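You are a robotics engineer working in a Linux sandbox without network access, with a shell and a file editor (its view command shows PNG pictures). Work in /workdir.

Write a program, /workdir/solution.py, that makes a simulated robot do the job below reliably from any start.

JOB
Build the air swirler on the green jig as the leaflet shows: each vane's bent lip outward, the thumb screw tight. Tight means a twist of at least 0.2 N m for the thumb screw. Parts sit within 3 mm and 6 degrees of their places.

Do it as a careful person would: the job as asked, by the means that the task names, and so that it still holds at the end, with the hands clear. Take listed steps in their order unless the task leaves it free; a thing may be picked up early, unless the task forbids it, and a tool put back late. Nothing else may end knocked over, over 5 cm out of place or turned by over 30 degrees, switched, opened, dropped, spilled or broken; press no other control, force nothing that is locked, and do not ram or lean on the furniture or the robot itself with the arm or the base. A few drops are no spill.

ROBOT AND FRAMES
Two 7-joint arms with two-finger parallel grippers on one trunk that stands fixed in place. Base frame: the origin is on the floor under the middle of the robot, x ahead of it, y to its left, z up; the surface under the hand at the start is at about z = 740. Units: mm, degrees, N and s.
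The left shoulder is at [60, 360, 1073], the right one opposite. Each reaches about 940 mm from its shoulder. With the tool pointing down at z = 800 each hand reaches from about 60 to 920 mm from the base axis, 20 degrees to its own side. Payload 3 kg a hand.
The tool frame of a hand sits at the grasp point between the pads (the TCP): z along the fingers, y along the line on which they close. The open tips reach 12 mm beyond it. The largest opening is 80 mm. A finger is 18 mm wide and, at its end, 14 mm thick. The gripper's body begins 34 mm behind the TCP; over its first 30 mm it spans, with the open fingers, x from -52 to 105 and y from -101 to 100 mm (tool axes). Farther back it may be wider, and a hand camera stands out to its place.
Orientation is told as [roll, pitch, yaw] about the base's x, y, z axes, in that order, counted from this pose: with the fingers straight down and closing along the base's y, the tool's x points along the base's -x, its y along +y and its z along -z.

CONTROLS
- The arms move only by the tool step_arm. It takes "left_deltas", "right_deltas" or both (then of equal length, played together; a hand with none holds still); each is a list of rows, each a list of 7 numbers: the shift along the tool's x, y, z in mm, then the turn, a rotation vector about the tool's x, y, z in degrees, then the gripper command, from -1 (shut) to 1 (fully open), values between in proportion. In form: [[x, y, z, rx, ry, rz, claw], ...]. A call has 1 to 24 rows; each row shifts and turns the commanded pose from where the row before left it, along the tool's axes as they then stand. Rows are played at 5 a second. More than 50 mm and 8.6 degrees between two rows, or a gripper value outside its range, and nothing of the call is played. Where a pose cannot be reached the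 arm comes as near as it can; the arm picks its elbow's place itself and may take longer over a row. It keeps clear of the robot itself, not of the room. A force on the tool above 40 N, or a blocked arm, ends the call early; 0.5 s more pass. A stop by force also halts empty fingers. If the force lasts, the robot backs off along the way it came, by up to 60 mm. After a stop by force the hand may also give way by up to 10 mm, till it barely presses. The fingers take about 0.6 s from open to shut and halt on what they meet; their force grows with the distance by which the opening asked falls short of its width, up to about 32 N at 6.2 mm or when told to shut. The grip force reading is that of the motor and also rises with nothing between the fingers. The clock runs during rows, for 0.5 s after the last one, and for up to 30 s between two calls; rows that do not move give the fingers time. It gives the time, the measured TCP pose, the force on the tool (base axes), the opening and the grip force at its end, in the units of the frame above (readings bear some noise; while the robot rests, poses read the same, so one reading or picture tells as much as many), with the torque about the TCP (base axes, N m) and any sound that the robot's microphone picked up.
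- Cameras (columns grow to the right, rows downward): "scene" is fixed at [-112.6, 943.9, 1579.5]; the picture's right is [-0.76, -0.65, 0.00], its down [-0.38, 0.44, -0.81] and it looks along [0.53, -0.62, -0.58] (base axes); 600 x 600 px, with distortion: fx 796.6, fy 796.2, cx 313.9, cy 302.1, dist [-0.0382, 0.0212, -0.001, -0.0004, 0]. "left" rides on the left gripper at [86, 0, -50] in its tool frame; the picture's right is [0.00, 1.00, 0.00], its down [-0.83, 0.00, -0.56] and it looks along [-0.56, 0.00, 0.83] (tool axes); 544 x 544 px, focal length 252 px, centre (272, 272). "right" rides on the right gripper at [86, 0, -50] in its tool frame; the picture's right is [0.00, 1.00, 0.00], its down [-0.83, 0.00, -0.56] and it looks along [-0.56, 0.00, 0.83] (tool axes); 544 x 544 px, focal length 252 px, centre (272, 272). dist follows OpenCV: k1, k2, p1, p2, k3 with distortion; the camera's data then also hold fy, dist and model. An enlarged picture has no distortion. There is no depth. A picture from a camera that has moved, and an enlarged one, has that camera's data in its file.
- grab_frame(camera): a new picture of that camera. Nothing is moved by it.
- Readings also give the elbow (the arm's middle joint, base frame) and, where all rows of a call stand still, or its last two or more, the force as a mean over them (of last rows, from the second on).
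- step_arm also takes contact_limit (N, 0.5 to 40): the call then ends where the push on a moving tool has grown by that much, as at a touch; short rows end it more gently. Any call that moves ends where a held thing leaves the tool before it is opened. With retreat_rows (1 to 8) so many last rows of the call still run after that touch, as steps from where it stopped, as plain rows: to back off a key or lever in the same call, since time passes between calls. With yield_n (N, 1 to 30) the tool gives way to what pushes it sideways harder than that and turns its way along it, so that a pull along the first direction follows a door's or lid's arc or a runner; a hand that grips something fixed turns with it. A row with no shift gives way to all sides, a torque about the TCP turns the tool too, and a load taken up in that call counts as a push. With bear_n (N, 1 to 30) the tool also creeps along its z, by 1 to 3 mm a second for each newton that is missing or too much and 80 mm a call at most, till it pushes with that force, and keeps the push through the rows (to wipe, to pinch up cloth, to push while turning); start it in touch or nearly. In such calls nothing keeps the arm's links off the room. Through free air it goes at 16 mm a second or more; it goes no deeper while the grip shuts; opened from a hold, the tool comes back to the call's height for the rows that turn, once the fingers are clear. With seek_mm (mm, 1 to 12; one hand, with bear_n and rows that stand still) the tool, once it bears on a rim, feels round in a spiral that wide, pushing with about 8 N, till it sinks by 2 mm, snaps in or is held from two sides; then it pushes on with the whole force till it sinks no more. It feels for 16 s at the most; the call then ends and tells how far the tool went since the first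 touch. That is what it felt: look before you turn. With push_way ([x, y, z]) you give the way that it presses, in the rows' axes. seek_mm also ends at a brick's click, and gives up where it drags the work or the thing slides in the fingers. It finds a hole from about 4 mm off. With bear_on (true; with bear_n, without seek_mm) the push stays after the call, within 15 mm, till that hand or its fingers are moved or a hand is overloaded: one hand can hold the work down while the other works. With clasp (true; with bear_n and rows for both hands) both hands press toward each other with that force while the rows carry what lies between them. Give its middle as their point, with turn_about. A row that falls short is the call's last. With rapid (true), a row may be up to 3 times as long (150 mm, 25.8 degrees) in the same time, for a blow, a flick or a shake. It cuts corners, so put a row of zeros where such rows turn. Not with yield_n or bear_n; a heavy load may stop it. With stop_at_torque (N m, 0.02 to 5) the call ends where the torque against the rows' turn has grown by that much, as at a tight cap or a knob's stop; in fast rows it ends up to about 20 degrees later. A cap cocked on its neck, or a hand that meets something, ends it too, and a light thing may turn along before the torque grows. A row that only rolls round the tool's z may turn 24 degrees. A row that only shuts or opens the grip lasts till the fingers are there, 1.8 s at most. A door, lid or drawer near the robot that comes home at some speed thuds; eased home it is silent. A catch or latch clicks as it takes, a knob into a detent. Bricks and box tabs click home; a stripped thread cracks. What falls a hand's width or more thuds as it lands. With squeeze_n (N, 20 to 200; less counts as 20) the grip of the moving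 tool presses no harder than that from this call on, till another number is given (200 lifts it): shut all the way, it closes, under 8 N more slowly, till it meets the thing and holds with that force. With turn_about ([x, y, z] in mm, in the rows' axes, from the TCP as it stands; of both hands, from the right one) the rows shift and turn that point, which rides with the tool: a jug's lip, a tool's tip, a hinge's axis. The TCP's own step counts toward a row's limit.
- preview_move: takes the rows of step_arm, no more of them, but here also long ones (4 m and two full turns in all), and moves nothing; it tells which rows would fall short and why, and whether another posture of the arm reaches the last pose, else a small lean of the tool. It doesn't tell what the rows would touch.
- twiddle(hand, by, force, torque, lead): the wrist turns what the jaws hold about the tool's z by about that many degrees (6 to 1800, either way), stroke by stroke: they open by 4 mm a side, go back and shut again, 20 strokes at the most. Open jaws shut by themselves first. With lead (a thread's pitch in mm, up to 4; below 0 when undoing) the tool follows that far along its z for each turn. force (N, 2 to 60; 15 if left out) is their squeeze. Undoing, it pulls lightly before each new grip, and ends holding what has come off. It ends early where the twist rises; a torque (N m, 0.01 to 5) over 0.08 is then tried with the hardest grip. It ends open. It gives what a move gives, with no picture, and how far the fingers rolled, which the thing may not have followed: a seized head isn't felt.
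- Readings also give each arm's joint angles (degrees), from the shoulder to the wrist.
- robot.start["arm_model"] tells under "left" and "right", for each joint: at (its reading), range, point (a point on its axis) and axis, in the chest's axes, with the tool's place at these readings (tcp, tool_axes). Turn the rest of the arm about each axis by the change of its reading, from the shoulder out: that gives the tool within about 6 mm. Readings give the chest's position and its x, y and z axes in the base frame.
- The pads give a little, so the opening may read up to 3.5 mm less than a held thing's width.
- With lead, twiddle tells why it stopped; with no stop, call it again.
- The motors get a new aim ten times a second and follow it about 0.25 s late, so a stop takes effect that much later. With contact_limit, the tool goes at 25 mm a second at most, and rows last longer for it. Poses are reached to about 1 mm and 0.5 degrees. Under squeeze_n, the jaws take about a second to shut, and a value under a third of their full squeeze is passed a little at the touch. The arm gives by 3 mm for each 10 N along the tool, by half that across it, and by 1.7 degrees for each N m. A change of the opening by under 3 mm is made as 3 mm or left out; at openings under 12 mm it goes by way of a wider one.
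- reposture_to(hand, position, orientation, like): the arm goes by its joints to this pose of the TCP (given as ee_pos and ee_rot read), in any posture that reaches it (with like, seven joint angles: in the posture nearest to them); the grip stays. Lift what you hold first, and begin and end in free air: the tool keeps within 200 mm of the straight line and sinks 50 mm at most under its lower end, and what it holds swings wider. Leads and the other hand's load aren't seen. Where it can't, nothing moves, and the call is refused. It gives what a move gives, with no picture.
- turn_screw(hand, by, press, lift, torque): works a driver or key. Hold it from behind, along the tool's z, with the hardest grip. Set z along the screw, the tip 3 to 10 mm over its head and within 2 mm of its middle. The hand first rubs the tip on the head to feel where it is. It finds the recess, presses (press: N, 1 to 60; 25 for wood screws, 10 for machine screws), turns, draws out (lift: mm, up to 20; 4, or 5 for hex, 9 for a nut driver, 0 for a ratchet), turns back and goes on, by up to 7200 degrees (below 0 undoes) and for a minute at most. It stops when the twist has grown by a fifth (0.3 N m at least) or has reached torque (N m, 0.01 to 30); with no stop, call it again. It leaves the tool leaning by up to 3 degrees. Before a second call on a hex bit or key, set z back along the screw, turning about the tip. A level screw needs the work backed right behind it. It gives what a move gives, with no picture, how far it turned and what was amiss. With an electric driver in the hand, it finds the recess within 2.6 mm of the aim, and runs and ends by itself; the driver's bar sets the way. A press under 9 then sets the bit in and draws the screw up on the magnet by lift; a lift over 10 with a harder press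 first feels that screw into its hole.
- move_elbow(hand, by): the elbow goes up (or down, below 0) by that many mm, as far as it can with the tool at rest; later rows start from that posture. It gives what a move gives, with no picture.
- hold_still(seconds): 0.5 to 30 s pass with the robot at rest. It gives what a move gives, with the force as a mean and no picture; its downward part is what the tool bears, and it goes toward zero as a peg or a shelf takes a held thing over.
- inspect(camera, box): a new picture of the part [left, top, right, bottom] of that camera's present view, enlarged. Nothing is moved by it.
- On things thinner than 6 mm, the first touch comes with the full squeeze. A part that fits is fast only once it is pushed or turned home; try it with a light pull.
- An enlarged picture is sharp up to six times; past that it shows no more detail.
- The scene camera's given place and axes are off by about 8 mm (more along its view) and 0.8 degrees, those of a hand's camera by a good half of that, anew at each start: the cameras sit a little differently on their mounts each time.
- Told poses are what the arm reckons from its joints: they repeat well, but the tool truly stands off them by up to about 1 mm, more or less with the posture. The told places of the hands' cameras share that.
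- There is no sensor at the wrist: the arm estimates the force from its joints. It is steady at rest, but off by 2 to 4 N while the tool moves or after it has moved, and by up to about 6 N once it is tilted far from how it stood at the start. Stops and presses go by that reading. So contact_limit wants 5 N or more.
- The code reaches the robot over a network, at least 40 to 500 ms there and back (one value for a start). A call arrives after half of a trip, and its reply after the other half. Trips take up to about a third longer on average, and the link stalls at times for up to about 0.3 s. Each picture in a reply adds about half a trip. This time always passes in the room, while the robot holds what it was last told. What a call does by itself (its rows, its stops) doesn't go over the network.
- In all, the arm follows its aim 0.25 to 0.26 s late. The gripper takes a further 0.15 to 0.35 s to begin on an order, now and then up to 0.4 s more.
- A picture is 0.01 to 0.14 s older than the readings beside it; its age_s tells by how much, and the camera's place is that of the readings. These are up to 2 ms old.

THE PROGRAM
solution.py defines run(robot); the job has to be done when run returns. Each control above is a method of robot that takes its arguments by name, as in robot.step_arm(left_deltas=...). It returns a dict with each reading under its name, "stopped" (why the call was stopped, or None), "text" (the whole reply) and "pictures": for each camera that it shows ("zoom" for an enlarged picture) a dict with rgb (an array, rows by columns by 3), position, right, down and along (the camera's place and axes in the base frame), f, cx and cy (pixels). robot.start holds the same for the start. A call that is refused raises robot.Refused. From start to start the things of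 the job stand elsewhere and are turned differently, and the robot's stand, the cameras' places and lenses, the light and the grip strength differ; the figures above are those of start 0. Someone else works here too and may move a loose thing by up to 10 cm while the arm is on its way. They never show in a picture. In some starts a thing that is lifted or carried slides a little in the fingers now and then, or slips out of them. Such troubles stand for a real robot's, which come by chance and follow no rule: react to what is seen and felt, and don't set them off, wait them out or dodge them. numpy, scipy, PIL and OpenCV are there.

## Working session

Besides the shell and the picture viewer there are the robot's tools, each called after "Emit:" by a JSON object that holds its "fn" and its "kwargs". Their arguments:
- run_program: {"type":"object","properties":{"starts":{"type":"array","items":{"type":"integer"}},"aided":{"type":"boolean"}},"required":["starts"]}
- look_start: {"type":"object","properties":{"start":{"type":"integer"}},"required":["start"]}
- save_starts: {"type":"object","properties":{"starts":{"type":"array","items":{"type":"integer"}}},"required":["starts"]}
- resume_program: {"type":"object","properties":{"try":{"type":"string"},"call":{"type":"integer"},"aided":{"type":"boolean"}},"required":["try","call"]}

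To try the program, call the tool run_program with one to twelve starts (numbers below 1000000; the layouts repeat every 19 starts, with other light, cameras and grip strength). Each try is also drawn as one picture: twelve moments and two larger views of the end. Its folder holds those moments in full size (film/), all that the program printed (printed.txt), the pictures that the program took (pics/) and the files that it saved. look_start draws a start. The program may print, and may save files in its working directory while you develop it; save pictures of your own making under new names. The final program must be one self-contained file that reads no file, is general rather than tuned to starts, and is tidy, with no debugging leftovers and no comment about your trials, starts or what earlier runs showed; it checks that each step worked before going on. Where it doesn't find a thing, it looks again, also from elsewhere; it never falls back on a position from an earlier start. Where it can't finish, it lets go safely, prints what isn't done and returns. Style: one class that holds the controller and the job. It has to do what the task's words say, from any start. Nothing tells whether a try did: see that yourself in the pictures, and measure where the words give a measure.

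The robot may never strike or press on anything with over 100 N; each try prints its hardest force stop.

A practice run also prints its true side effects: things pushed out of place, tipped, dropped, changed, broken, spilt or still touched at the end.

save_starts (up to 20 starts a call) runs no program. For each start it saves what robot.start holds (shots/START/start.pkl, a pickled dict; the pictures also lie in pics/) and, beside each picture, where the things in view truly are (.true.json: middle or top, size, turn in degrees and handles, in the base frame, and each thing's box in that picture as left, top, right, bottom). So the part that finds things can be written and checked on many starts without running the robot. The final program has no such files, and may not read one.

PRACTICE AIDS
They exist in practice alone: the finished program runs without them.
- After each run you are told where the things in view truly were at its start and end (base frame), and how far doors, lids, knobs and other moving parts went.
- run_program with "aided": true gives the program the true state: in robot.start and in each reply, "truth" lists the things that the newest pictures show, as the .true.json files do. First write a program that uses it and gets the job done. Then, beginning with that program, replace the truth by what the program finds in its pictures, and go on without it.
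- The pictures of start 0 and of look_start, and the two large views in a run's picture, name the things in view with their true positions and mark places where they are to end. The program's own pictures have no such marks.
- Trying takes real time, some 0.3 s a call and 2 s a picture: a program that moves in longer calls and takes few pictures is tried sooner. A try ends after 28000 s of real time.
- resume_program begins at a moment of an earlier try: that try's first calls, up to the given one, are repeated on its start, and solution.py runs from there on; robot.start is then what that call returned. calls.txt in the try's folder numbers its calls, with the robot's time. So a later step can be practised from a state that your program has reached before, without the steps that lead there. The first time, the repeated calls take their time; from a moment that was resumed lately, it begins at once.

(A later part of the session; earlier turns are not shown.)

```bash
cd /workdir; cat src/30_world.py; cat dev/harness.py dev/exp.py dev/build.sh dev/mk.sh dev/sim.py
```

```text
    # ---------------------------------------------------------------- what stands where

    def pose(self, name):
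        """The pose of a thing; each has its place in the base frame (None), on another thing or in a hand."""
        if name is None:
            return np.eye(4)
        if name in HANDS:
            return self.tool(name)
        base, relative = self.place[name]
        return self.pose(base) @ relative

    def put(self, name, base, pose):
        self.place[name] = base, inv(self.pose(base)) @ pose

    def update(self, name, seen):
        """Moves a thing's known pose level to where it was seen."""
        known = self.pose(name)
        about = shift(*known[:3, 3])
        level = shift(*(seen - known)[:2, 3]) @ about @ turn(z=heading(seen @ inv(known))) @ inv(about)
        self.put(name, self.place[name][0], level @ known)

    def lose(self, name):
        """Forgets a thing's place, and that of what it bears, and notes where to search."""
        for rider in self.on(name):
            self.lose(rider)
        self.lost[name] = self.pose(name)
        del self.place[name]

    def on(self, base):
        return [name for name, (under, _) in self.place.items() if under == base]

    def things(self, *skip):
        return [(self.models[name], self.pose(name)) for name in self.place if name not in skip]

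    def free_seats(self, name):
        """The (base, pose on it) pairs where a part can go now."""
        taken = [self.place[other] for other in VANES if other != name and other in self.place]
        return [(base, relative) for base, relative in SEATS[name]
                if base in ("jig", "comb") or base in self.place and self.place[base][0] is not None
                if not any(base == under and norm((relative - slot)[:3, 3]) < 1 for under, slot in taken)]

    def clear(self, points, things, margin, floor=TABLE):
        """Whether points keep that far from the table and the things."""
        if points[:, 2].min() < floor + margin:
            return False
        for model, pose in things:
            near = points[norm(points - placed(pose, model.middle), axis=1) < model.radius + margin]
            if len(near) and any(distance(part, placed(inv(pose), near)).min() < margin for part in model.solids):
                return False
        return True

    def free_spots(self, near, radius, *skip):
        """Points on the table with bare room all round, the nearest first."""
        bare = ndimage.distance_transform_edt(self.ever["bare"])[::15, ::15] * CELL > radius
        room = np.vstack([ring(size, 3, 24) for size in np.linspace(0, radius + 10, 6)])
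        things = self.things(*skip)
        spots = sorted(CELLS[::15, ::15][bare] - [0, 0, 6], key=lambda spot: norm(spot[:2] - near[:2]))
        return (spot for spot in spots if self.clear(room + spot, things, 2.5))

    # ---------------------------------------------------------------- seeing

    def in_the_way(self, view, name):
        """All that may hide a thing in a picture."""
        other = OTHER[view.hand]
        return self.things(name) + [(gripper(round(view.opening)).in_view, view.tool),
                                    (gripper(round(self.opening(other))).in_view, self.tool(other))]

    def fit(self, view, name, start, spread, span=0.0, swing=0.0, step=2.0, plane=None, axes=np.eye(4)):
        """The pose near start at which a thing fits a picture best, and how well it does."""
        model, around = self.models[name], self.in_the_way(view, name)
        if span or swing:
            plane = shift(*start[:3, 3]) if plane is None else plane
            start = sweep(view, model, start, plane, span, swing, step, around)
        return refine([(view, model)], start, spread, around=around, axes=axes)

    def sighting(self, view, name, span=5.0, swing=4.0):
        """Where a picture shows a thing that should stand as before, or None."""
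        swing *= name != "flame cone"
        pose, quality = self.fit(view, name, self.pose(name), [4, 4, 0.8, 0.3, 0.3, 3], span, swing, 1.5)
        if quality < (0.45 if name in VANES + ["thumb screw"] else 0.6):
            return None
        self.update(name, pose)
        return pose

    def close_up(self, hand, *names, margin=8.0):
        points = np.vstack([placed(self.pose(name), self.models[name].points) for name in names])
        return self.zoom(hand, (points[:, None] + corners(*[[-margin, margin]] * 2, [0])).reshape(-1, 3))

    def calibrate(self, hand):
        """Finds how the hand's camera really sits, from close pictures of the fingers."""
        for pitch in (25, 0, 40):
            self.travel(hand, shift(*PARKED[hand][:3, 3]) @ turn(y=pitch) @ DOWN)
            views = []
            for opening, spans in ((3, [(-22, 22)]), (80, [(-64, -36), (36, 64)])):
                self.set_opening(hand, opening)
                views += [self.zoom(hand, placed(self.tool(hand), corners([-9, 9], span, [-16, 16]))) for span in spans]
            mount, quality = find_mount(views)
            if quality > 0.8:
                self.mount[hand] = mount
                return
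        raise RuntimeError(f"the {hand} camera could not be calibrated")

    def identify(self, hand, name, guess):
        """Checks a guess in a close picture and notes the thing's place if it is right."""
        model = self.models[name]
        if name == "leaflet":
            view = self.zoom(hand, placed(guess, corners([-20, 60], [-240, 240], [0, 60])))
        else:
            size = norm(model.points[:, :2], axis=1).max() + 14
            view = self.zoom(hand, placed(guess, np.vstack([ring(size, 0, 12), ring(size / 2, 45, 4)])))
        span, swing, step = {"leaflet": (36, 3, 3), "jig": (12, 8, 2), "comb": (24, 10, 3), "block": (24, 45, 3),
                             "flame cone": (20, 0, 2), "thumb screw": (24, 180, 3)}.get(name, (12, 30, 2))
        pose, quality = self.fit(view, name, guess, [5, 5, 0.8, 0.3, 0.3, 4], span, swing, step)
        if quality < {"leaflet": 0.8, "thumb screw": 0.5}.get(name, 0.65):
            return False
        self.put(name, None, guess)
        self.update(name, pose)
        if name == "comb":
            self.count_vanes(view)
        return True

    def count_vanes(self, view):
        """Turns the comb's frame so that its vanes' lips point the way that they do in the picture."""
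        if not any(name in self.place or name in self.lost for name in VANES):
            for name, slot in zip(VANES, COMB_SLOTS):
                self.place[name] = "comb", slot
        comb, scores = self.pose("comb"), []
        for spin in (0, 180):
            self.put("comb", None, comb @ turn(z=spin))
            scores.append(sum(self.fit(view, name, self.pose(name), [0.5] * 6)[1] for name in self.on("comb")))
        self.put("comb", None, comb @ turn(z=180 * int(np.argmax(scores))))

    def look_out(self, hand, pose, names):
        """Looks over the table from a pose; gives those of the things that it didn't find."""
        self.travel_open(hand, pose, 80)
        mask = colour_map(self.snap(hand))
        for kind in self.ever:
            self.ever[kind] |= mask[kind]
        return [name for name in names
                if not any(self.vacant(guess) and self.identify(hand, name, guess) for guess in guesses(name, mask))]

    def vacant(self, pose):
        """Whether no large thing is known to stand there."""
        point = [[*pose[:2, 3], TABLE + 1.5]]
        known = self.things("jig", *self.on("comb") * ("comb" not in self.place))
        return all(distance(model.solids[0], placed(inv(where), point))[0] > 0
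                   for model, where in known if model.radius > 50)

    def survey(self):
        missing = ["leaflet", "jig", "back plate", "shroud plate", "comb", "flame cone", "thumb screw", "block"]
        for hand, pose in LOOKOUTS:
            missing = self.look_out(hand, pose, missing)
        for cells in patches((self.ever["blue"] | self.ever["yellow"]) & ~self.ever["bare"], 6000):
            name = f"bin {len(self.place)}"
            rim = cv2.boxPoints(cv2.minAreaRect(cells[:, :2].astype("f4")))
            self.models[name] = shape([solid([[*corner, z] for corner in rim for z in (TABLE, TABLE + 125)])], grain=60)
            self.put(name, None, np.eye(4))
        for hand, pose in MORE_LOOKOUTS:
            if set(missing) - {"block"} and self.reaches(hand, pose):
                missing = self.look_out(hand, pose, missing)
        if set(missing) - {"block"}:
            raise RuntimeError("not found: " + ", ".join(missing))

    def find_comb(self):
        """Searches the table for the comb when it isn't where it was, from nearby first."""
        last = self.pose("comb")
        lookouts = sorted(LOOKOUTS + MORE_LOOKOUTS,
                          key=lambda lookout: norm((placed(lookout[1], [-40, 0, 0]) - last[:3, 3])[:2]))
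        for hand, pose in lookouts:
            self.put("comb", None, shift(z=-500) @ last)
            if self.reaches(hand, pose) and not self.look_out(hand, pose, ["comb"]):
                return
        self.put("comb", None, last)
        raise RuntimeError("the comb was not found again")

    def views_round(self, name, centre, radius):
        """Pictures of a round patch from several sides, by the hand that reaches it best."""
        things, points = self.things(), gripper(80).points
        stands = {hand: [shift(*centre[:2], TABLE) @ pose for pose in VIEWPOINTS] for hand in HANDS}
        fine = {hand: [self.reaches(hand, pose, 8) and self.clear(placed(pose, points), things, 15)
                       for pose in stands[hand]] for hand in HANDS}
        hand = max(HANDS, key=lambda hand: (fine[hand][:4].count(True), sum(fine[hand]), -self.tool(hand)[2, 3]))
        views = []
        for pose in list(itertools.compress(stands[hand], fine[hand]))[:4]:
            self.travel_open(hand, pose, 80)
            views.append(self.zoom(hand, np.vstack([ring(radius, z, 12) for z in (-15, 15)]) + centre))
            views[-1].around = self.in_the_way(views[-1], name)
        return views

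    def locate(self, name):
        """Finds a lost part wherever and however it lies, searching outward from where it was last."""
        model, last = self.models[name], self.lost[name]
        below = np.r_[placed(last, model.middle)[:2], TABLE + 20]
        further = sorted(corners([430, 620, 810], np.arange(-480, 600, 190), below[2:]), key=lambda p: norm(p - below))
        for centre in [below, below, *further]:
            pose, hints = None, [last]
            for radius, search in ((140, 126), (model.radius + 22, 18)):
                views = self.views_round(name, centre, radius)
                pose, quality = best_pose(views, name, model, centre, search, hints) if len(views) > 1 else (None, 0)
                if quality < 0.3:
                    break
                centre, hints = placed(pose, model.middle), [pose]
            if quality > 0.45:
                del self.lost[name]
                return self.settle(name, pose)
        raise RuntimeError(f"the {name} was not found again")

    def settle(self, name, pose):
        """Notes a part's place: in a seat if it sits in one, else loose, and squarely on the table if it rests so."""
        model = self.models[name]
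        for base, relative in self.free_seats(name):
            apart, turned = mismatch(model, self.pose(base) @ relative, pose)
            if apart < 2.8 and turned < (20 if base == "comb" else 5.5):
                self.place[name] = base, relative
                return
        if name == "thumb screw":
            pose = pose @ turn(x=math.degrees(math.atan2(-pose[2, 1], pose[2, 2])))
        for rest in RESTS[name]:
            level = pose @ inv(rest)
            if abs(level[2, 3] - TABLE) < 2.5 and angle_between(level[:3, 2], [0, 0, 1]) < 4:
                pose = shift(*level[:2, 3], TABLE) @ turn(z=heading(level)) @ rest
        self.put(name, None, pose)


import pickle, time, traceback
np.set_printoptions(suppress=True, linewidth=200)
LOG = open('log.txt', 'w'); N = [0]; CALLS = [0]; JOB = [None]; TAG = ['']
def X6(P): return ' '.join('%.1f' % a for a in np.r_[P[:3, 3], rotation_vector(P)])
def log(*a): print('%5.0f c%d' % (JOB[0].reading.get('time_s', 0), CALLS[0]), *a, file=LOG, flush=True)
def brief(a):
    if isinstance(a, np.ndarray) and a.shape == (4, 4): return '<%.0f %.0f %.0f h%.0f l%.0f>' % (*a[:3, 3], heading(a), min(lean(a), 180 - lean(a)))
    if isinstance(a, np.ndarray): return str(a.round(1)) if a.size < 8 else '[..]'
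    if isinstance(a, SimpleNamespace): return 'grip' + brief(a.pose) if hasattr(a, 'dip') else 'view'
    if isinstance(a, (tuple, list)): return '(' + ' '.join(map(brief, a)) + ')' if len(a) < 7 else '[%d]' % len(a)
    return str(a)
def dump(j):
    d = {k: v for k, v in vars(j).items() if k not in ('robot', 'reading', 'models')}
    d['bins'] = {k: m for k, m in j.models.items() if k.startswith('bin')}; d['ever'] = {k: np.packbits(v) for k, v in j.ever.items()}
    d['lens'] = {h: {**j.lens[h], 'rgb': np.zeros((544, 1))} for h in HANDS}; d['N'] = N[0]
    d['start'] = {k: v for k, v in j.robot.start.items() if k not in ('pictures', 'truth')}
    pickle.dump(d, open('s%d.pkl' % CALLS[0], 'wb'))
def restore(robot, path):
    d = pickle.load(open(path, 'rb')); robot.start['pictures'] = d['lens']
    for k, v in d.pop('start').items(): robot.start.setdefault(k, v)
    j = SwirlerJob(robot); j.models.update(d.pop('bins')); N[0] = d.pop('N'); CALLS[0] = int(path.split('/s')[-1][:-4])
    d['ever'] = {k: np.unpackbits(v)[:CELLS[..., 0].size].reshape(CELLS.shape[:2]).astype(bool) for k, v in d['ever'].items()}
    d.setdefault('checked', {'survey'}); d['grip'] = d['grip'] if isinstance(d.get('grip'), dict) else {}
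    vars(j).update(d); return j
def wrap(name):
    f = getattr(SwirlerJob, name)
    def g(self, *a, **k):
        if name == 'next_step': dump(self); return f(self)
        log('>', name, *map(brief, a)); t = time.process_time()
        try: r = f(self, *a, **k)
        except Exception as e: log('!', name, repr(e)); raise
        t = time.process_time() - t
        if r is not None or t > 8: log('<', name, brief(r), 'cpu %.1f' % t)
        return r
    setattr(SwirlerJob, name, g)
for _n in 'next_step calibrate survey find_comb take seat lower bring plan_laying locate hand_over show lay set_aside make_room check_vanes lose tighten drag'.split():
    if hasattr(SwirlerJob, _n): wrap(_n)
_call = SwirlerJob.call; DROP = [0, 1]; RNG = [None]; TRAVEL = [0]
_travel = SwirlerJob.travel
def travel(self, *a, **k):
    TRAVEL[0] += 1
    try: return _travel(self, *a, **k)
    finally: TRAVEL[0] -= 1
SwirlerJob.travel = travel
_best = best_pose
def best_pose(views, name, model, *a):
    pose, q = _best(views, name, model, *a); log('  best v%d' % views[0].n, name, 'q%.2f' % q, brief(placed(pose, model.middle)), X6(pose))
    for view in views: paint(view, model, pose, view.around, q)
    return pose, q
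def paint(view, model, pose, around, q):
    for p in project(view, seen_edges(view, model, pose, around)[:, :3]): cv2.circle(view.drawn, tuple(np.round(p * 16).astype(int).tolist()), 12, (0, 255, 0) if q > .5 else (255, 0, 255), -1, cv2.LINE_AA, 4)
    cv2.imwrite('v%03d.jpg' % view.n, view.drawn[..., ::-1])
def call(self, control, **k):
    h = 'left' if 'left_deltas' in k else 'right'
    if DROP[0] and control == 'step_arm' and len(k) == 1 and self.on(h) and TRAVEL[0] and len(k[h + '_deltas']) > 6 and RNG[0].random() < DROP[0] * (1 if self.on(h)[0] in VANES else DROP[1]) * (0.3 if self.grip[h].dip else 1):
        rows = k[h + '_deltas']; n = RNG[0].integers(0, len(rows) - 2); wide = min(1., (self.grip[h].width + 14) / 40 - 1)
        rows = rows[:n] + [r[:6] + [wide] for r in rows[n:n + 2]] + [[0] * 6 + [wide]]
        _call(self, control, **{h + '_deltas': rows[:24]}); r = _call(self, control, **{h + '_deltas': [[0] * 6 + [-1.]] * 3}); CALLS[0] += 2
        log('DROPPED', self.on(h)[0], brief(self.tool(h))); return {**r, 'stopped': 'dropped'}
    r = _call(self, control, **k); CALLS[0] += 1
    if r.get('stopped') or 'out of reach' in r['text'] or 'bear_n' in k or control not in ('step_arm', 'inspect', 'grab_frame'):
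        log('  call', control, str(r.get('stopped'))[:90], '|', ' '.join(l for l in r['text'].split('\n') if not l.startswith(('left_', 'right_', 'chest', 'time_s', 'left joints allow', 'right joints allow', 'stopped')))[:300])
    if 'contact_limit' in k and len(next(v for n, v in k.items() if 'deltas' in n)) > 6:
        h = 'left' if 'left_deltas' in k else 'right'; log('  eased', brief(self.tool(h)[:3, 3]), 'F', self.force(h), 'open', self.opening(h))
    return r
SwirlerJob.call = call
_offset = SwirlerJob.offset
def offset(self, *a):
    r = _offset(self, *a); log('  offset', r.round(2)); return r
SwirlerJob.offset = offset
_view = SwirlerJob.as_view
def as_view(self, *a):
    v = _view(self, *a); N[0] += 1; v.n = N[0]; v.drawn = v.rgb.copy()
    d = {k: x for k, x in vars(v).items() if k not in ('cache', 'drawn', 'around')}
    pickle.dump((d, dict(place=self.place, models={k: m for k, m in self.models.items() if k.startswith('bin')}, read={k: x for k, x in self.reading.items() if k != 'pictures'})), open('v%03d.pkl' % v.n, 'wb'))
    cv2.imwrite('v%03d.jpg' % v.n, v.drawn[..., ::-1]); return v
SwirlerJob.as_view = as_view
_fit = SwirlerJob.fit
def fit(self, view, name, start, *a, **k):
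    pose, q = _fit(self, view, name, start, *a, **k)
    log('  fit v%d' % view.n, name, 'q%.2f' % q, 'd', X6(inv(start) @ pose), brief(pose))
    paint(view, self.models[name], pose, self.in_the_way(view, name), q)
    return pose, q
SwirlerJob.fit = fit
_mount = find_mount
def find_mount(views):
    m, q = _mount(views); log('  mount q%.2f' % q, X6(inv(MOUNT) @ m)); return m, q
def go(job):
    RNG[0] = np.random.default_rng(int(abs(job.reading['left_ee_pos'][0] * 1000 + job.reading['right_ee_pos'][1] * 77)))
    try:
        job.build(); log('END'); print('END', job.reading['time_s'])
    except Exception as e:
        log(traceback.format_exc()); print('CRASH', repr(e))
def run(robot):
    JOB[0] = restore(robot, RESUME) if RESUME else SwirlerJob(robot); go(JOB[0])
import glob
CASES = {96: ('016_start42', 54, 'back plate'), 186: ('016_start44', 121, 'vane 3'), 178: ('016_start47', 123, 'vane 5'), 217: ('016_start52', 129, 'vane 6'), 246: ('016_start56', 157, 'vane 2')}
def resume(robot):
    folder, call, name = CASES[round(robot.start['time_s'])]
    n = max(k for k in [int(p.split('/s')[-1][:-4]) for p in glob.glob('/workdir/runs/%s/s*.pkl' % folder)] if k <= call)
    j = JOB[0] = restore(robot, '/workdir/runs/%s/s%d.pkl' % (folder, n)); CALLS[0] = call; N[0] = 100
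    j.aim = {h: j.tool(h) for h in HANDS}
    return j, name
def run(robot):
    j, name = resume(robot)
    hand = min(HANDS, key=lambda h: j.tool(h)[2, 3]); p = j.tool(hand)[:3, 3]; print(hand, p)
    del j.place[name]
    j.set_opening(hand, 80); j.move(hand, shift(z=60) @ j.aim[hand])
    dump(j)
    offs = [(-70, 0), (0, 140), (70, 0), (0, -140), (-70, 120), (-70, -120)]
    best = max(HANDS, key=lambda h: sum(j.reaches(h, shift(p[0] + x, p[1] + y, 940) @ DOWN) for x, y in offs))
    for x, y in offs:
        pose = shift(p[0] + x, p[1] + y, 940) @ DOWN
        if j.reaches(best, pose):
            j.travel_open(best, pose, 80); j.zoom(best, ring(120, 0, 12) + [p[0], p[1], 750])
    print('ok', best)
cd /workdir; cat src/[0-8]*.py dev/harness.py > solution.py; if [ -n "$1" ]; then echo "RESUME = '/workdir/runs/$1.pkl'" >> solution.py; else echo "RESUME = None" >> solution.py; fi; python3 -c "compile(open('solution.py').read(),'s','exec')"
# usage: mk.sh EXPFILE RUN/sNN : build with an experiment's run()
cd /workdir; sh dev/build.sh $2; cat dev/$1 >> solution.py; python3 -c "compile(open('solution.py').read(),'s','exec')"
"""offline import of the whole program, and loading of dumped states"""
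import sys, pickle, glob, re, json, time
_src=''.join(open(f).read() for f in sorted(glob.glob('/workdir/src/[0-8]*.py')))
open('/tmp/prog.py','w').write(_src); exec(compile(_src,'/tmp/prog.py','exec'))
np.set_printoptions(suppress=True,linewidth=200)
def X6(P): return np.r_[P[:3,3],rotation_vector(P)].round(1)
def P6(x): return shift(*x[:3])@turn(*x[3:6])
class Fake:
    Refused=RuntimeError
def state(path):
    d=pickle.load(open('/workdir/runs/'+path+'.pkl','rb')); r=Fake(); r.start=d.pop('start'); r.start['pictures']=d['lens']
    j=SwirlerJob(r); j.models.update(d.pop('bins')); d.pop('N')
    d['ever']={k:np.unpackbits(v)[:CELLS[...,0].size].reshape(CELLS.shape[:2]).astype(bool) for k,v in d['ever'].items()}
    d['grip'] = d['grip'] if isinstance(d.get('grip'), dict) else {}
    vars(j).update(d); return j
def load(path):
    d,r=pickle.load(open('/workdir/runs/'+path+'.pkl','rb')); v=SimpleNamespace(**d); v.read=r; v.cache={}; return v
def draw(im,v,E,col=(0,255,0),k=1):
    for p in project(v,E[:,:3]): cv2.circle(im,tuple(np.round(((p+.5)*k-.5)*16).astype(int).tolist()),12,col,-1,cv2.LINE_AA,4)
    return im
def tile(ims,cols,out='/workdir/pics/a.png',size=None):
    if size: ims=[cv2.resize(i,(size,int(size*i.shape[0]/i.shape[1])),interpolation=cv2.INTER_AREA if size<i.shape[1] else cv2.INTER_CUBIC) for i in ims]
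    h=max(i.shape[0] for i in ims); w=max(i.shape[1] for i in ims)
    o=np.zeros((h*((len(ims)+cols-1)//cols),w*cols,3),'u1')
    for k,i in enumerate(ims): o[h*(k//cols):h*(k//cols)+i.shape[0],w*(k%cols):w*(k%cols)+i.shape[1]]=i if i.ndim==3 else i[...,None]
    cv2.imwrite(out,o[...,::-1])
```

```bash
cd /workdir; cat src/40_handling.py
```

```text
    # ---------------------------------------------------------------- getting about

    def hand_points(self, hand):
        """Points on the hand and on what it holds, with room for that to slide, in the tool frame."""
        lower = inv(self.tool(hand)) @ shift(z=-12)
        return np.vstack([gripper(round(self.opening(hand))).points]
                         + [placed(way @ self.pose(name), self.models[name].points)
                            for name in self.on(hand) for way in (inv(self.tool(hand)), lower)])

    def route(self, hand, goal):
        """Way points to a goal: up, over everything in the way, and down."""
        start, points, things = self.aim[hand], self.hand_points(hand), self.things(*self.on(hand))
        lowest = max(start[2, 3], goal[2, 3])
        for heights in [(start[2, 3], goal[2, 3])] + [(z, z) for z in np.arange(lowest, max(lowest, HIGH) + 50, 10)]:
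            ends = []
            for end, z in zip((start, goal), heights):
                end = shift(z=z - end[2, 3]) @ end
                inward = unit((self.arm[hand].points[0] - end[:3, 3]) * [1, 1, 0])
                ends.append(shift(*inward * np.clip(3 - self.posture(hand, end)[1], 0, 40)) @ end)
            poses = ends[:1] + self.path(hand, *ends, 14, 7)
            if (all(self.clear(placed(pose, points), things, 7) for pose in poses)
                    and all(self.posture(hand, pose)[1] > 0.5 for pose in poses[1::3])):
                return [*ends, goal]
        raise RuntimeError(f"no free way for the {hand} hand")

    def travel(self, hand, goal, alone=True):
        """Takes a hand to a pose through free air, with the other hand out of its way if it is to work alone."""
        if alone:
            self.park(OTHER[hand])
        for _ in range(3):
            arrived = self.move(hand, *self.route(hand, goal))
            self.check_load(hand)
            error = inv(goal) @ self.tool(hand)
            if arrived or norm(error[:3, 3]) < 3 and norm(rotation_vector(error)) < 2:
                return
        raise RuntimeError(f"the {hand} hand did not get where it should")

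    def travel_open(self, hand, goal, opening, alone=True):
        if abs(self.opening(hand) - opening) > 1.5:
            self.set_opening(hand, opening, rest=0)
        self.travel(hand, goal, alone)

    def park(self, hand):
        if norm((self.aim[hand] - PARKED[hand])[:3, 3]) > 30:
            self.travel(hand, PARKED[hand], alone=False)

    def check_load(self, hand):
        for name in self.on(hand):
            if self.opening(hand) < self.grip[hand].width * 0.5:
                self.lose(name)
                raise RuntimeError(f"the {name} slipped out of the fingers")

    # ---------------------------------------------------------------- planning

    def workable(self, hand, pose, grip, things, rise):
        """Whether the open hand can come to a pose and leave it, and lift its load that high from there."""
        points = gripper(grip.opening).points
        return (all(self.clear(placed(pose @ shift(z=-back), points), things, 1.2) for back in (0, 8, 16, 28, 45, 75))
                and all(self.reaches(hand, end) for end in (pose, shift(z=rise) @ pose, pose @ STANDOFF)))

    def holds(self, name, grips, skip=()):
        """The (cost, hand, grip) by which a thing can be taken where it is, the easiest first."""
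        pose, things = self.pose(name), self.things(*skip)
        options = [(self.strain(hand, pose @ grip.pose), hand, grip) for hand in HANDS for grip in grips]
        return ((cost, hand, grip) for cost, hand, grip in sorted(options, key=lambda option: option[0])
                if cost < math.inf and self.workable(hand, pose @ grip.pose, grip, things, 30))

    def deliveries(self, name, holds, seats):
        """The (hand, grip, base, pose on it) by which a thing so held can be seated, the easiest first."""
        things = self.things(name)
        options = [(cost + self.strain(hand, self.pose(base) @ relative @ grip.pose), hand, grip, base, relative)
                   for cost, hand, grip in holds for base, relative in seats]
        return ((hand, grip, base, relative) for cost, hand, grip, base, relative in sorted(options, key=lambda o: o[0])
                if cost < math.inf and self.workable(hand, self.pose(base) @ relative @ grip.pose, grip, things, 35))

    def plan(self, name, grips, seats):
        return next(self.deliveries(name, self.holds(name, grips), seats), None)

    # ---------------------------------------------------------------- taking

    def ease(self, hand, goal, stride, limit):
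        """Moves straight to a goal and stops at a touch."""
        return self.move(hand, goal, stride=stride, contact_limit=limit)

    def offset(self, hand, goal, point):
        """How far a point of the tool frame is from where it would be with the tool at the goal."""
        return placed(self.tool(hand), point) - placed(goal, point)

    def line_up(self, hand, stages, point, tolerance):
        """Goes through the stages, making up for the joints' friction; gives that correction, or None at a touch."""
        trim = np.zeros(3)
        for count, stage in enumerate(stages + stages[-1:] * 3, 1):
            if not self.ease(hand, shift(*trim) @ stage, 5 if count > 1 else 20, 12):
                return None
            miss = self.offset(hand, stage, point)
            if count >= len(stages) and norm(miss[:2]) < tolerance:
                break
            trim = np.clip(trim - np.where(np.abs(miss) > 0.2, 0.8 * miss, 0), [-3, -3, -1], [3, 3, 1])
        return shift(*trim)

    def look_before_taking(self, hand, name):
        """Where the thing is seen from the hand's present pose; it is searched for if it isn't there."""
        base, slot = self.place[name]
        if base is None:
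            seen = self.sighting(self.close_up(hand, name), name)
        else:
            view = self.close_up(hand, base, name)
            under = self.sighting(view, base)
            if under is None and base == "comb":
                self.find_comb()
                raise RuntimeError("the comb had been moved")
            start = (self.pose(base) if under is None else under) @ slot
            seen, quality = self.fit(view, name, start, [0.5, 0.5, 0.3, 0.7, 0.5, 0.7], axes=start)
            if quality < 0.65 and base == "comb":
                leaning, better = self.fit(view, name, start, [0.5, 0.8, 0.3, 2, 0.5, 1.5], 0, 18, 0.8,
                                           start @ shift(z=-3) @ turn(y=90), start)
                seen, quality = (leaning, better) if better > quality + 0.1 else (seen, quality)
            seen = seen if quality > 0.45 else None
        if seen is None:
            self.lose(name)
            raise RuntimeError(f"the {name} is not where it was")
        return seen

    def grasp(self, hand, name, seen, grip):
        """Closes in on a thing from the standoff and grips it; gives its pose in the fingers, or None."""
        goal = seen @ grip.pose
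        trim = self.line_up(hand, [goal @ shift(z=-back) for back in (34, 26)], [0, 0, 0], 0.6)
        if trim is None or not self.ease(hand, trim @ goal @ shift(z=-0.3 * grip.dip), 5, 10):
            self.move(hand, goal @ STANDOFF, stride=20)
            return None
        if grip.dip and not self.ease(hand, trim @ goal @ shift(z=grip.dip), 0.8, 6):
            self.move(hand, self.aim[hand] @ shift(z=-0.2), rest=0)
        self.set_opening(hand, 0, rest=2)
        if not max(grip.width - 4.5, 1.5) < self.opening(hand) < grip.width + 1.5:
            self.release(hand, grip.opening)
            return None
        self.grip[hand] = grip
        x, _, z = (inv(self.tool(hand)) @ goal)[:3, 3]
        return shift(x, 0, z) @ inv(grip.pose)

    def take(self, hand, name, grip):
        """Grips a thing and lifts it."""
        self.travel_open(hand, self.pose(name) @ grip.pose @ STANDOFF, grip.opening)
        seen = self.look_before_taking(hand, name)
        if not self.reaches(hand, seen @ grip.pose, 0):
            raise RuntimeError(f"the {name} is out of the {hand} hand's reach")
        held = self.grasp(hand, name, seen, grip)
        if held is None:
            self.lose(name)
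            raise RuntimeError(f"the fingers did not get hold of the {name}")
        self.place[name] = hand, held
        self.move(hand, shift(z=12) @ self.aim[hand], stride=4, rest=0)
        self.check_load(hand)

    def release(self, hand, opening):
        self.set_opening(hand, opening, rest=2)
        self.move(hand, self.aim[hand] @ shift(z=-20), stride=7, rest=0)
        self.move(hand, self.aim[hand] @ shift(z=20) @ STANDOFF, stride=28)

    def see_load(self, view, name):
        """Measures how a thing sits in the fingers, where it may have slid down."""
        start, model = self.pose(name), self.models[name]
        slides = np.array([shift(z=-down) @ start for down in range(0, 20, 2)])
        if name in VANES and not self.grip[view.hand].dip:
            against = np.minimum(evidence(view, name, self.in_the_way(view, name), 0), 0)
            gains = cover(view, against, *facets(model.solids, 6000), slides)
            start = slides[gains.argmax() if gains.max() > gains[0] + 14 else 0]
            pose, quality = self.fit(view, name, start, [0.8, 0.4, 0.8, 1, 0.6, 1], axes=start)
        else:
            pose, quality = self.fit(view, name, start, [2] * 6)
            for other in slides[2::2] if quality < 0.8 else []:
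                other, better = self.fit(view, name, other, [2] * 6)
                pose, quality = (other, better) if better > quality + 0.12 else (pose, quality)
            if quality < 0.6:
                other, better = self.fit(view, name, start, [2] * 6, 9, 20, 1.5, view.tool @ turn(x=90))
                pose, quality = (other, better) if better > quality + 0.12 else (pose, quality)
        self.put(name, view.hand, pose if quality > 0.5 else start)

    # ---------------------------------------------------------------- seating

    def seat(self, hand, name, base, relative, sway=np.eye(4)):
        """Lowers the held thing into its seat on a base, guided by pictures and by touch, and lets it go."""
        entry, foot = ENTRY[name], [37.6 if name == "thumb screw" else 0, 0, 0]
        for attempt in range(5):
            if attempt in (2, 4) and name in VANES:
                self.show(hand, name)
            hover = shift(z=entry + 20) @ self.pose(base) @ relative @ sway @ inv(self.place[name][1])
            self.travel(hand, hover)
            view = self.close_up(hand, name, base, margin=3)
            self.see_load(view, name)
            seen = self.sighting(view, base, 3, 1.5)
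            if seen is None and base == "comb":
                raise RuntimeError("the comb is not where it was")
            goal = (self.pose(base) if seen is None else seen) @ relative @ sway @ inv(self.place[name][1])
            if self.lower(hand, goal, entry, placed(self.place[name][1], foot)):
                self.place[name] = base, relative
                self.release(hand, self.grip[hand].opening)
                return self.check_seated(self.close_up(hand, name, base), name)
            rise = max(5.0, entry + 8 - self.offset(hand, goal, [0, 0, 0])[2])
            self.move(hand, shift(z=rise) @ self.aim[hand], stride=5, rest=0)
            self.check_load(hand)
        raise RuntimeError(f"the {name} would not go into its seat")

    def lower(self, hand, goal, entry, foot):
        """Goes down to the goal, keeping a point of the tool frame on its line; True if it got there."""
        trim = self.line_up(hand, [shift(z=entry + height) @ goal for height in (7, 4.5, 2.2)], foot, 0.45)
        if trim is not None:
            self.ease(hand, trim @ shift(z=-1.2) @ goal, 1.5, 12)
        self.check_load(hand)
        if 2.8 < self.offset(hand, goal, foot)[2] < entry + 4:
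            self.press(hand, 9, seek_mm=4)
            self.check_load(hand)
        return self.offset(hand, goal, foot)[2] < 2.8

    def press(self, hand, force, **options):
        """Bears straight down with a force."""
        self.play(hand, [self.aim[hand]] * 4, bear_n=force, push_way=(-self.aim[hand][2, :3]).tolist(), **options)
        self.aim[hand] = self.tool(hand)

    def check_seated(self, view, name):
        """Counts a part as lost unless the picture shows it in its seat."""
        base, relative = self.place[name]
        seen = self.sighting(view, base, 2, 1)
        expected = (self.pose(base) if seen is None else seen) @ relative
        pose, quality = self.fit(view, name, expected, [1.5] * 6)
        apart, turned = mismatch(self.models[name], expected, pose)
        if quality < 0.45 or apart > 3 or turned > 4:
            self.lose(name)

    def lay(self, hand, name, pose):
        """Sets the held thing down on the table."""
        self.travel(hand, shift(z=24) @ pose @ inv(self.place[name][1]))
        self.see_load(self.close_up(hand, name), name)
        goal = pose @ inv(self.place[name][1])
        if self.ease(hand, shift(z=7) @ goal, 5, 10):
            self.ease(hand, shift(z=-3) @ goal, 1.2, 7)
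        self.check_load(hand)
        self.settle(name, shift(*(self.pose(name) - pose)[:2, 3]) @ pose)
        self.release(hand, self.grip[hand].opening)

    def set_aside(self, hand, name):
        """Sets the held thing down on the nearest free spot, in a resting pose or as it is."""
        held, model = self.pose(name), self.models[name]
        rests = RESTS[name] + [shift(*-held[:2, 3], -placed(held, model.points)[:, 2].min()) @ held]
        for spot in self.free_spots(held[:3, 3], model.radius + 25, name):
            poses = [(None, shift(*spot) @ turn(z=yaw) @ rest) for rest in rests for yaw in range(0, 360, 45)]
            for _, _, _, pose in self.deliveries(name, [(0, hand, self.grip[hand])], poses):
                self.lay(hand, name, pose)
                return self.lose(name)
        raise RuntimeError(f"there is no room to set the {name} down")

    # ---------------------------------------------------------------- from hand to hand

    def meeting(self, name, holds):
        """A pose of a thing in free air at which both hands reach the poses on it that they are given."""
        down = unit(holds["left"][:3, 2] + holds["right"][:3, 2])
        across = unit(holds["right"][:3, 2] - holds["left"][:3, 2])
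        between = inv(frame(np.cross(down, across), across, -down, self.models[name].middle))
        spots = [*itertools.islice(self.free_spots(np.array([540, 0]), 45, name), 1), np.array([540, 0, TABLE])]
        for spot, yaw, pitch in itertools.product(spots, (0, 25, -25), (0, -20)):
            pose = shift(*spot[:2], 915) @ turn(z=yaw) @ turn(y=pitch) @ between
            if all(self.reaches(hand, pose @ hold @ shift(z=-back), 20)
                   for hand, hold in holds.items() for back in (0, 170)):
                return pose
        return None

    def hands_fit(self, name, hold, giving, taking):
        """Whether a second hand can grip a thing that one holds from this pose on it, and the first can then leave."""
        giver = gripper(giving.opening)
        points = placed(taking.pose, gripper(taking.opening).points)
        return (angle_between(hold[:3, 2], taking.pose[:3, 2]) < 135
                and self.clear(placed(inv(taking.pose), placed(hold, gripper(round(giving.width)).points)),
                               [(gripper(taking.opening), shift(z=-back)) for back in (0, 20, 50)], 3, -math.inf)
                and self.clear(points, [(giver, hold @ shift(z=-back)) for back in (0, 20, 50)], 3, -math.inf))

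    def plan_hand_over(self, name, seats):
        """The (hand, grip) that takes a thing, and the other hand's (hand, grip, base, pose on it) that seats it."""
        holds = list(itertools.islice(self.holds(name, LOOSE_GRIPS[name]), 60))
        for taker in sorted({OTHER[hand] for _, hand, _ in holds}):
            tried = set()
            for delivery in self.deliveries(name, [(0, taker, grip) for grip in GRIPS[name]], seats):
                taking = delivery[1]
                if id(taking) in tried:
                    continue
                tried.add(id(taking))
                for _, giver, giving in holds:
                    if (giver != taker and self.hands_fit(name, giving.pose, giving, taking)
                            and self.meeting(name, {giver: giving.pose, taker: taking.pose}) is not None):
                        return (giver, giving), delivery
        return None

    def meet(self, hand, name, other_pose, opening):
        """Holds a thing out, and brings the other hand to the standoff of a pose on it."""
        other = OTHER[hand]
        meeting = self.meeting(name, {hand: inv(self.place[name][1]), other: other_pose})
        if meeting is None:
            raise RuntimeError("the hands cannot meet")
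        self.travel(hand, meeting @ inv(self.place[name][1]))
        self.see_load(self.close_up(hand, name), name)
        self.travel_open(other, self.pose(name) @ other_pose @ shift(z=-170), opening, alone=False)
        self.move(other, self.pose(name) @ other_pose @ STANDOFF, stride=25)

    def part_hands(self, hand):
        self.move(hand, self.aim[hand] @ shift(z=-95), rest=0)
        self.park(hand)

    def hand_over(self, giver, name, grip):
        taker = OTHER[giver]
        self.meet(giver, name, grip.pose, grip.opening)
        self.set_opening(giver, 0, rest=0)
        held = None
        if (self.opening(giver) > self.grip[giver].width / 2
                and self.hands_fit(name, inv(self.place[name][1]), self.grip[giver], grip)):
            seen, quality = self.fit(self.close_up(taker, name), name, self.pose(name), [1.5] * 3 + [0.7] * 3, 3, 0, 1, self.tool(taker))
            held = self.grasp(taker, name, seen if quality > 0.45 else self.pose(name), grip)
        if held is None:
            self.part_hands(taker)
            self.check_load(giver)
            raise RuntimeError(f"the {name} could not be handed over")
        self.place[name] = taker, held
        self.release(giver, self.grip[giver].opening + 4)
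        self.part_hands(giver)
        self.set_opening(taker, 0, rest=0)
        self.check_load(taker)

    def show(self, hand, name):
        """Measures how a vane sits in the fingers with the other hand's camera, which sees its face."""
        other, hold = OTHER[hand], inv(self.place[name][1])
        faces = [shift(z=10) @ inv(lying) @ turn(z=spin) @ DOWN for lying in (LIP_UP, LIP_DOWN) for spin in (90, -90)]
        face = next((face for face in faces if placed(face, [86, 0, 0])[2] < 0
                     and self.meeting(name, {hand: hold, other: face}) is not None), None)
        if face is None:
            return
        self.meet(hand, name, face, 80)
        start = self.pose(name)
        pose, quality = self.fit(self.close_up(other, name, margin=20), name, start, [3, 0.7, 3, 0.5, 4, 0.5],
                                 16, 30, 1.5, start @ shift(z=30) @ turn(x=90), start)
        if quality > 0.5:
            self.put(name, hand, pose)
        self.part_hands(other)
```

```bash
cd /workdir; cat src/50_job.py; cat dev/l2.py
```

```text
    # ---------------------------------------------------------------- bringing a part to its seat

    def bring(self, name):
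        """Makes one move that takes a loose part to its seat or nearer to that; False if none is to be had."""
        seats = self.free_seats(name)
        plan = self.plan(name, GRIPS[name], seats)
        if plan:
            hand, grip, base, relative = plan
            self.take(hand, name, grip)
            self.seat(hand, name, base, relative)
            return True
        plan = self.plan_regrip(name, seats)
        if plan:
            (giver, giving), (taker, taking, base, relative) = plan
            self.take(giver, name, giving)
            self.hand_over(giver, name, taking)
            self.seat(taker, name, base, relative)
            return True
        plan = self.plan_laying(name, seats)
        if plan:
            hand, grip, _, pose = plan
            self.take(hand, name, grip)
            self.lay(hand, name, pose)
        return plan is not None

    def plan_regrip(self, name, seats):
        """A hand-over for a part that lies on the wrong side; a vane goes back to the comb if it can."""
        if name in VANES:
            return (self.plan_hand_over(name, [seat for seat in seats if seat[0] == "comb"])
                    or self.plan_hand_over(name, [seat for seat in seats if seat[0] != "comb"]))
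        if name == "flame cone" and self.pose(name)[2, 2] < 0.7:
            return self.plan_hand_over(name, seats[::3])
        return None

    def plan_laying(self, name, seats):
        """A way to lay a part on a free spot from which it can be brought to its seat."""
        place, holds = self.place[name], list(itertools.islice(self.holds(name, LOOSE_GRIPS[name]), 40))
        spots = self.free_spots(np.array([560, self.pose(name)[1, 3] / 3]), self.models[name].radius + 20, name)
        for spot, yaw in itertools.product(itertools.islice(spots, 40 * bool(holds)), (0, 45, -45, 90, -90, 135, -135, 180)):
            rests = [(None, shift(*spot) @ turn(z=yaw) @ rest) for rest in RESTS[name]]
            plan = next(self.deliveries(name, holds, rests), None)
            if plan:
                self.settle(name, plan[3])
                good = self.plan(name, GRIPS[name], seats) or self.plan_regrip(name, seats)
                self.place[name] = place
                if good:
                    return plan
        return None

    # ---------------------------------------------------------------- the vanes

    def next_vane_move(self):
        """The first move of the shortest relay that fills the hardest free slot: vane, hand, grip, base, slot."""
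        slots, ways = SEATS[VANES[0]], GRIPS[VANES[0]]
        spots = np.array([(self.pose(base) @ slot)[:3, 3] for base, slot in slots])
        same = norm(spots[:, None] - spots, axis=-1) < 1
        holder = {i: name for i, (base, slot) in enumerate(slots) for name in self.on(base)
                  if np.allclose(self.place[name][1], slot)}
        taken = same[list(holder)].any(0)
        sources = [i for i in holder if slots[i][0] == "comb"]
        targets = [i for i, (base, _) in enumerate(slots) if base != "comb" and not taken[i]]
        costs = np.array([[[self.strain(hand, self.pose(base) @ slot @ grip.pose) for grip in ways] for hand in HANDS]
                          for base, slot in slots])
        checked = set()
        while True:
            hops = costs[:, None] + costs[None] + 60
            hop = np.where(taken & ~same, math.inf, hops.min(axis=(2, 3)))
            hop[12:] = math.inf
            total, before = shortest_path(np.where(np.isfinite(hop), hop, 0), return_predecessors=True)
            relays = []
            for target in targets:
                source, chain = min(sources, key=lambda i: total[i, target]), [target]
                if total[source, target] < math.inf:
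                    while chain[0] != source:
                        chain.insert(0, before[source, chain[0]])
                    uses = [(i, *np.unravel_index(hops[a, b].argmin(), costs.shape[1:]))
                            for a, b in zip(chain, chain[1:]) for i in (a, b)]
                    relays.append((total[source, target], uses))
            if not relays:
                raise RuntimeError("no hand can bring a vane to its slot")
            fresh = {use for _, uses in relays for use in uses} - checked
            if not fresh:
                (source, h, g), (target, _, _), *_ = max(relays)[1]
                return holder[source], HANDS[h], ways[g], *slots[target]
            for i, h, g in fresh:
                sway = self.sway(HANDS[h], *slots[i], ways[g])
                if sway is not SWAYS[0]:
                    costs[i, h, g] += math.inf if sway is None else 150
            checked |= fresh

    def sway(self, hand, base, slot, grip):
        """How a vane must lean within a slot's play for the hand to reach it there; None if that doesn't help."""
        for sway in SWAYS if base == "back plate" else SWAYS[:1]:
            if self.workable(hand, self.pose(base) @ slot @ sway @ grip.pose, grip, self.things(), 30):
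                return sway
        return None

    def move_comb_vane(self):
        name, hand, grip, base, slot = self.next_vane_move()
        sway = self.sway(hand, base, slot, grip)
        self.take(hand, name, grip)
        self.seat(hand, name, base, slot, sway)

    def make_room(self, name):
        """Moves away a standing vane that keeps the hands from a fallen one."""
        racked, placed_vanes = self.on("comb"), self.on("back plate")
        if racked and any(self.holds(name, LOOSE_GRIPS[name], racked)):
            self.move_comb_vane()
        else:
            fallen = placed(self.pose(name), self.models[name].middle)
            for other in sorted(placed_vanes, key=lambda other: norm(self.pose(other)[:3, 3] - fallen)):
                plan = self.plan(other, GRIPS[other], [seat for seat in self.free_seats(other) if seat[0] == "comb"])
                if plan and any(self.holds(name, LOOSE_GRIPS[name], racked + placed_vanes)):
                    hand, grip, base, slot = plan
                    self.take(hand, other, grip)
                    self.seat(hand, other, base, slot)
                    break
            else:
                raise RuntimeError(f"no hand can take {name} where it lies")
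        self.lose(name)

    def check_vanes(self):
        """Looks at all six vanes before the shroud hides them."""
        plate = self.pose("back plate")
        stands = [(hand, shift(*plate[:2, 3], TABLE) @ pose) for pose in VIEWPOINTS[2:] for hand in HANDS]
        hand, pose = next(stand for stand in stands if self.reaches(*stand, 8))
        self.travel_open(hand, pose, 80)
        view = self.close_up(hand, "back plate", *VANES)
        for name in VANES:
            self.check_seated(view, name)
        self.checked.add("vanes")

    # ---------------------------------------------------------------- the screw

    def tighten(self):
        """Turns the screw down from above till it resists with well over the twist that counts as tight."""
        name = "thumb screw"
        head = shift(*self.pose(name)[:3, 3])
        options = sorted(itertools.product(HANDS, TURNING_GRIPS), key=lambda o: self.strain(o[0], head @ o[1].pose))
        hand, grip = next(((hand, grip) for hand, grip in options
                           if self.workable(hand, head @ grip.pose, grip, self.things(), 0)), (None, None))
        if hand is None:
            raise RuntimeError("no hand can turn the thumb screw")
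        self.travel_open(hand, head @ grip.pose @ STANDOFF, grip.opening)
        self.sighting(self.close_up(hand, name, "flame cone"), "flame cone", 2)
        goal = shift(*self.pose(name)[:3, 3]) @ grip.pose
        trim = self.line_up(hand, [goal @ shift(z=-back) for back in (24, 16)], [0, 0, 0], 0.5)
        sunk, reply = 0.0, {"stopped": None}
        for _ in range(5):
            if trim is None or reply["stopped"] or not self.ease(hand, trim @ goal @ shift(z=sunk), 5, 10):
                break
            reply = self.call("twiddle", hand=hand, by=1400, force=15, torque=0.35, lead=THREAD_LEAD)
            self.aim[hand] = self.tool(hand)
            sunk = min(THREAD_TRAVEL, sunk + reply["fingers rolled"] / 360 * THREAD_LEAD)
            self.set_opening(hand, grip.opening, rest=0)
        self.move(hand, shift(z=25) @ self.aim[hand], stride=9, rest=0)
        self.move(hand, goal @ STANDOFF)
        view = self.close_up(hand, name, "flame cone")
        self.sighting(view, "flame cone", 2)
        for down in (0, 4, THREAD_TRAVEL):
            self.fit(view, name, shift(z=-down) @ self.pose(name), [0.4, 0.4, 1.5, 0.5, 0.5, 0.5])
        if not reply["stopped"]:
            raise RuntimeError("the thumb screw did not get tight")
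        self.checked.add("tight")

    # ---------------------------------------------------------------- the job

    def prepare(self):
        for hand in HANDS:
            self.move(hand, shift(z=max(0.0, HIGH - self.aim[hand][2, 3])) @ self.aim[hand], rest=0)
            self.park(hand)
        for hand in HANDS:
            self.calibrate(hand)
        self.survey()
        self.checked.add("survey")

    def undone(self):
        """What is still to do, in the leaflet's order."""
        parts = ["back plate", *VANES, "shroud plate", "flame cone", "thumb screw"]
        return ([name for name in parts if name not in self.on(SEATS[name][-1][0])]
                + ["tightening"] * ("tight" not in self.checked))

    def clear_hands(self):
        """After a setback: sets down what a hand still holds, and lifts the empty hands off the work."""
        for hand in HANDS:
            for name in self.on(hand):
                self.set_aside(hand, name)
            if self.aim[hand][2, 3] < TABLE + 150:
                self.move(hand, shift(z=50) @ self.aim[hand], stride=15, rest=0)

    def next_step(self):
        name = self.undone()[0]
        fallen = [vane for vane in VANES if vane in self.on(None)]
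        if "survey" not in self.checked:
            self.prepare()
        elif self.lost:
            self.locate(next(reversed(self.lost)))
        elif name in VANES:
            self.checked.discard("vanes")
            if not fallen:
                self.move_comb_vane()
            elif not any(self.bring(vane) for vane in fallen):
                self.make_room(fallen[0])
        elif name == "shroud plate" and "vanes" not in self.checked:
            self.check_vanes()
        elif name == "tightening":
            self.tighten()
        elif not self.bring(name):
            raise RuntimeError(f"no hand can bring the {name} to its seat")

    def build(self):
        """Works step by step from what is known, and takes up the work anew after each setback."""
        setbacks, troubled = [], False
        for _ in range(150):
            if not self.undone() or len(setbacks) > 25 or setbacks[-4:] == setbacks[-1:] * 4 != []:
                break
            try:
                if troubled:
                    self.clear_hands()
                troubled = False
                self.next_step()
            except (RuntimeError, self.robot.Refused) as trouble:
                setbacks.append(str(trouble))
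                troubled = True
                log("SETBACK", trouble)
        try:
            self.clear_hands()
            for hand in HANDS:
                self.park(hand)
        except (RuntimeError, self.robot.Refused) as trouble:
            print("The hands could not be cleared:", trouble)
        if self.undone():
            print("Not done:", ", ".join(self.undone()), "-", *setbacks[-1:])
from sim import *
for run,name,c in (('017_start44','vane 3',(738,109)),('018_start47','vane 5',(744,-221)),('019_start52','vane 6',(553,-17)),('020_start56','vane 2',(651,120))):
    j=state(max(glob.glob('/workdir/runs/%s/s*.pkl'%run))[14:-4]); V=[load(p[14:-4]) for p in sorted(glob.glob('/workdir/runs/%s/v*.pkl'%run))][:4]
    for v in V: v.around=j.things(name)+[(gripper(80).in_view,v.tool)]
    t=time.time(); p,q=best_pose(V,name,j.models[name],np.array([*c,760.]),126); print(run,X6(p),'%.2f %.1fs'%(q,time.time()-t))
    j.settle(name,p); t=time.time(); H=list(j.holds(name,LOOSE_GRIPS[name])); print('  holds',len(H),[(round(c),h,round(g.width),X6(g.pose)[:3]) for c,h,g in H[:3]],'%.1fs'%(time.time()-t))
    t=time.time(); P=j.plan_regrip(name,j.free_seats(name)); print('  regrip',P and (P[0][0],X6(P[0][1].pose),P[1][0],X6(P[1][1].pose),P[1][2]),'%.1fs'%(time.time()-t))
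    if not P: t=time.time(); P=j.plan_laying(name,j.free_seats(name)); print('  lay',P and (P[0],X6(P[1].pose),X6(P[3])),'%.1fs'%(time.time()-t))
```

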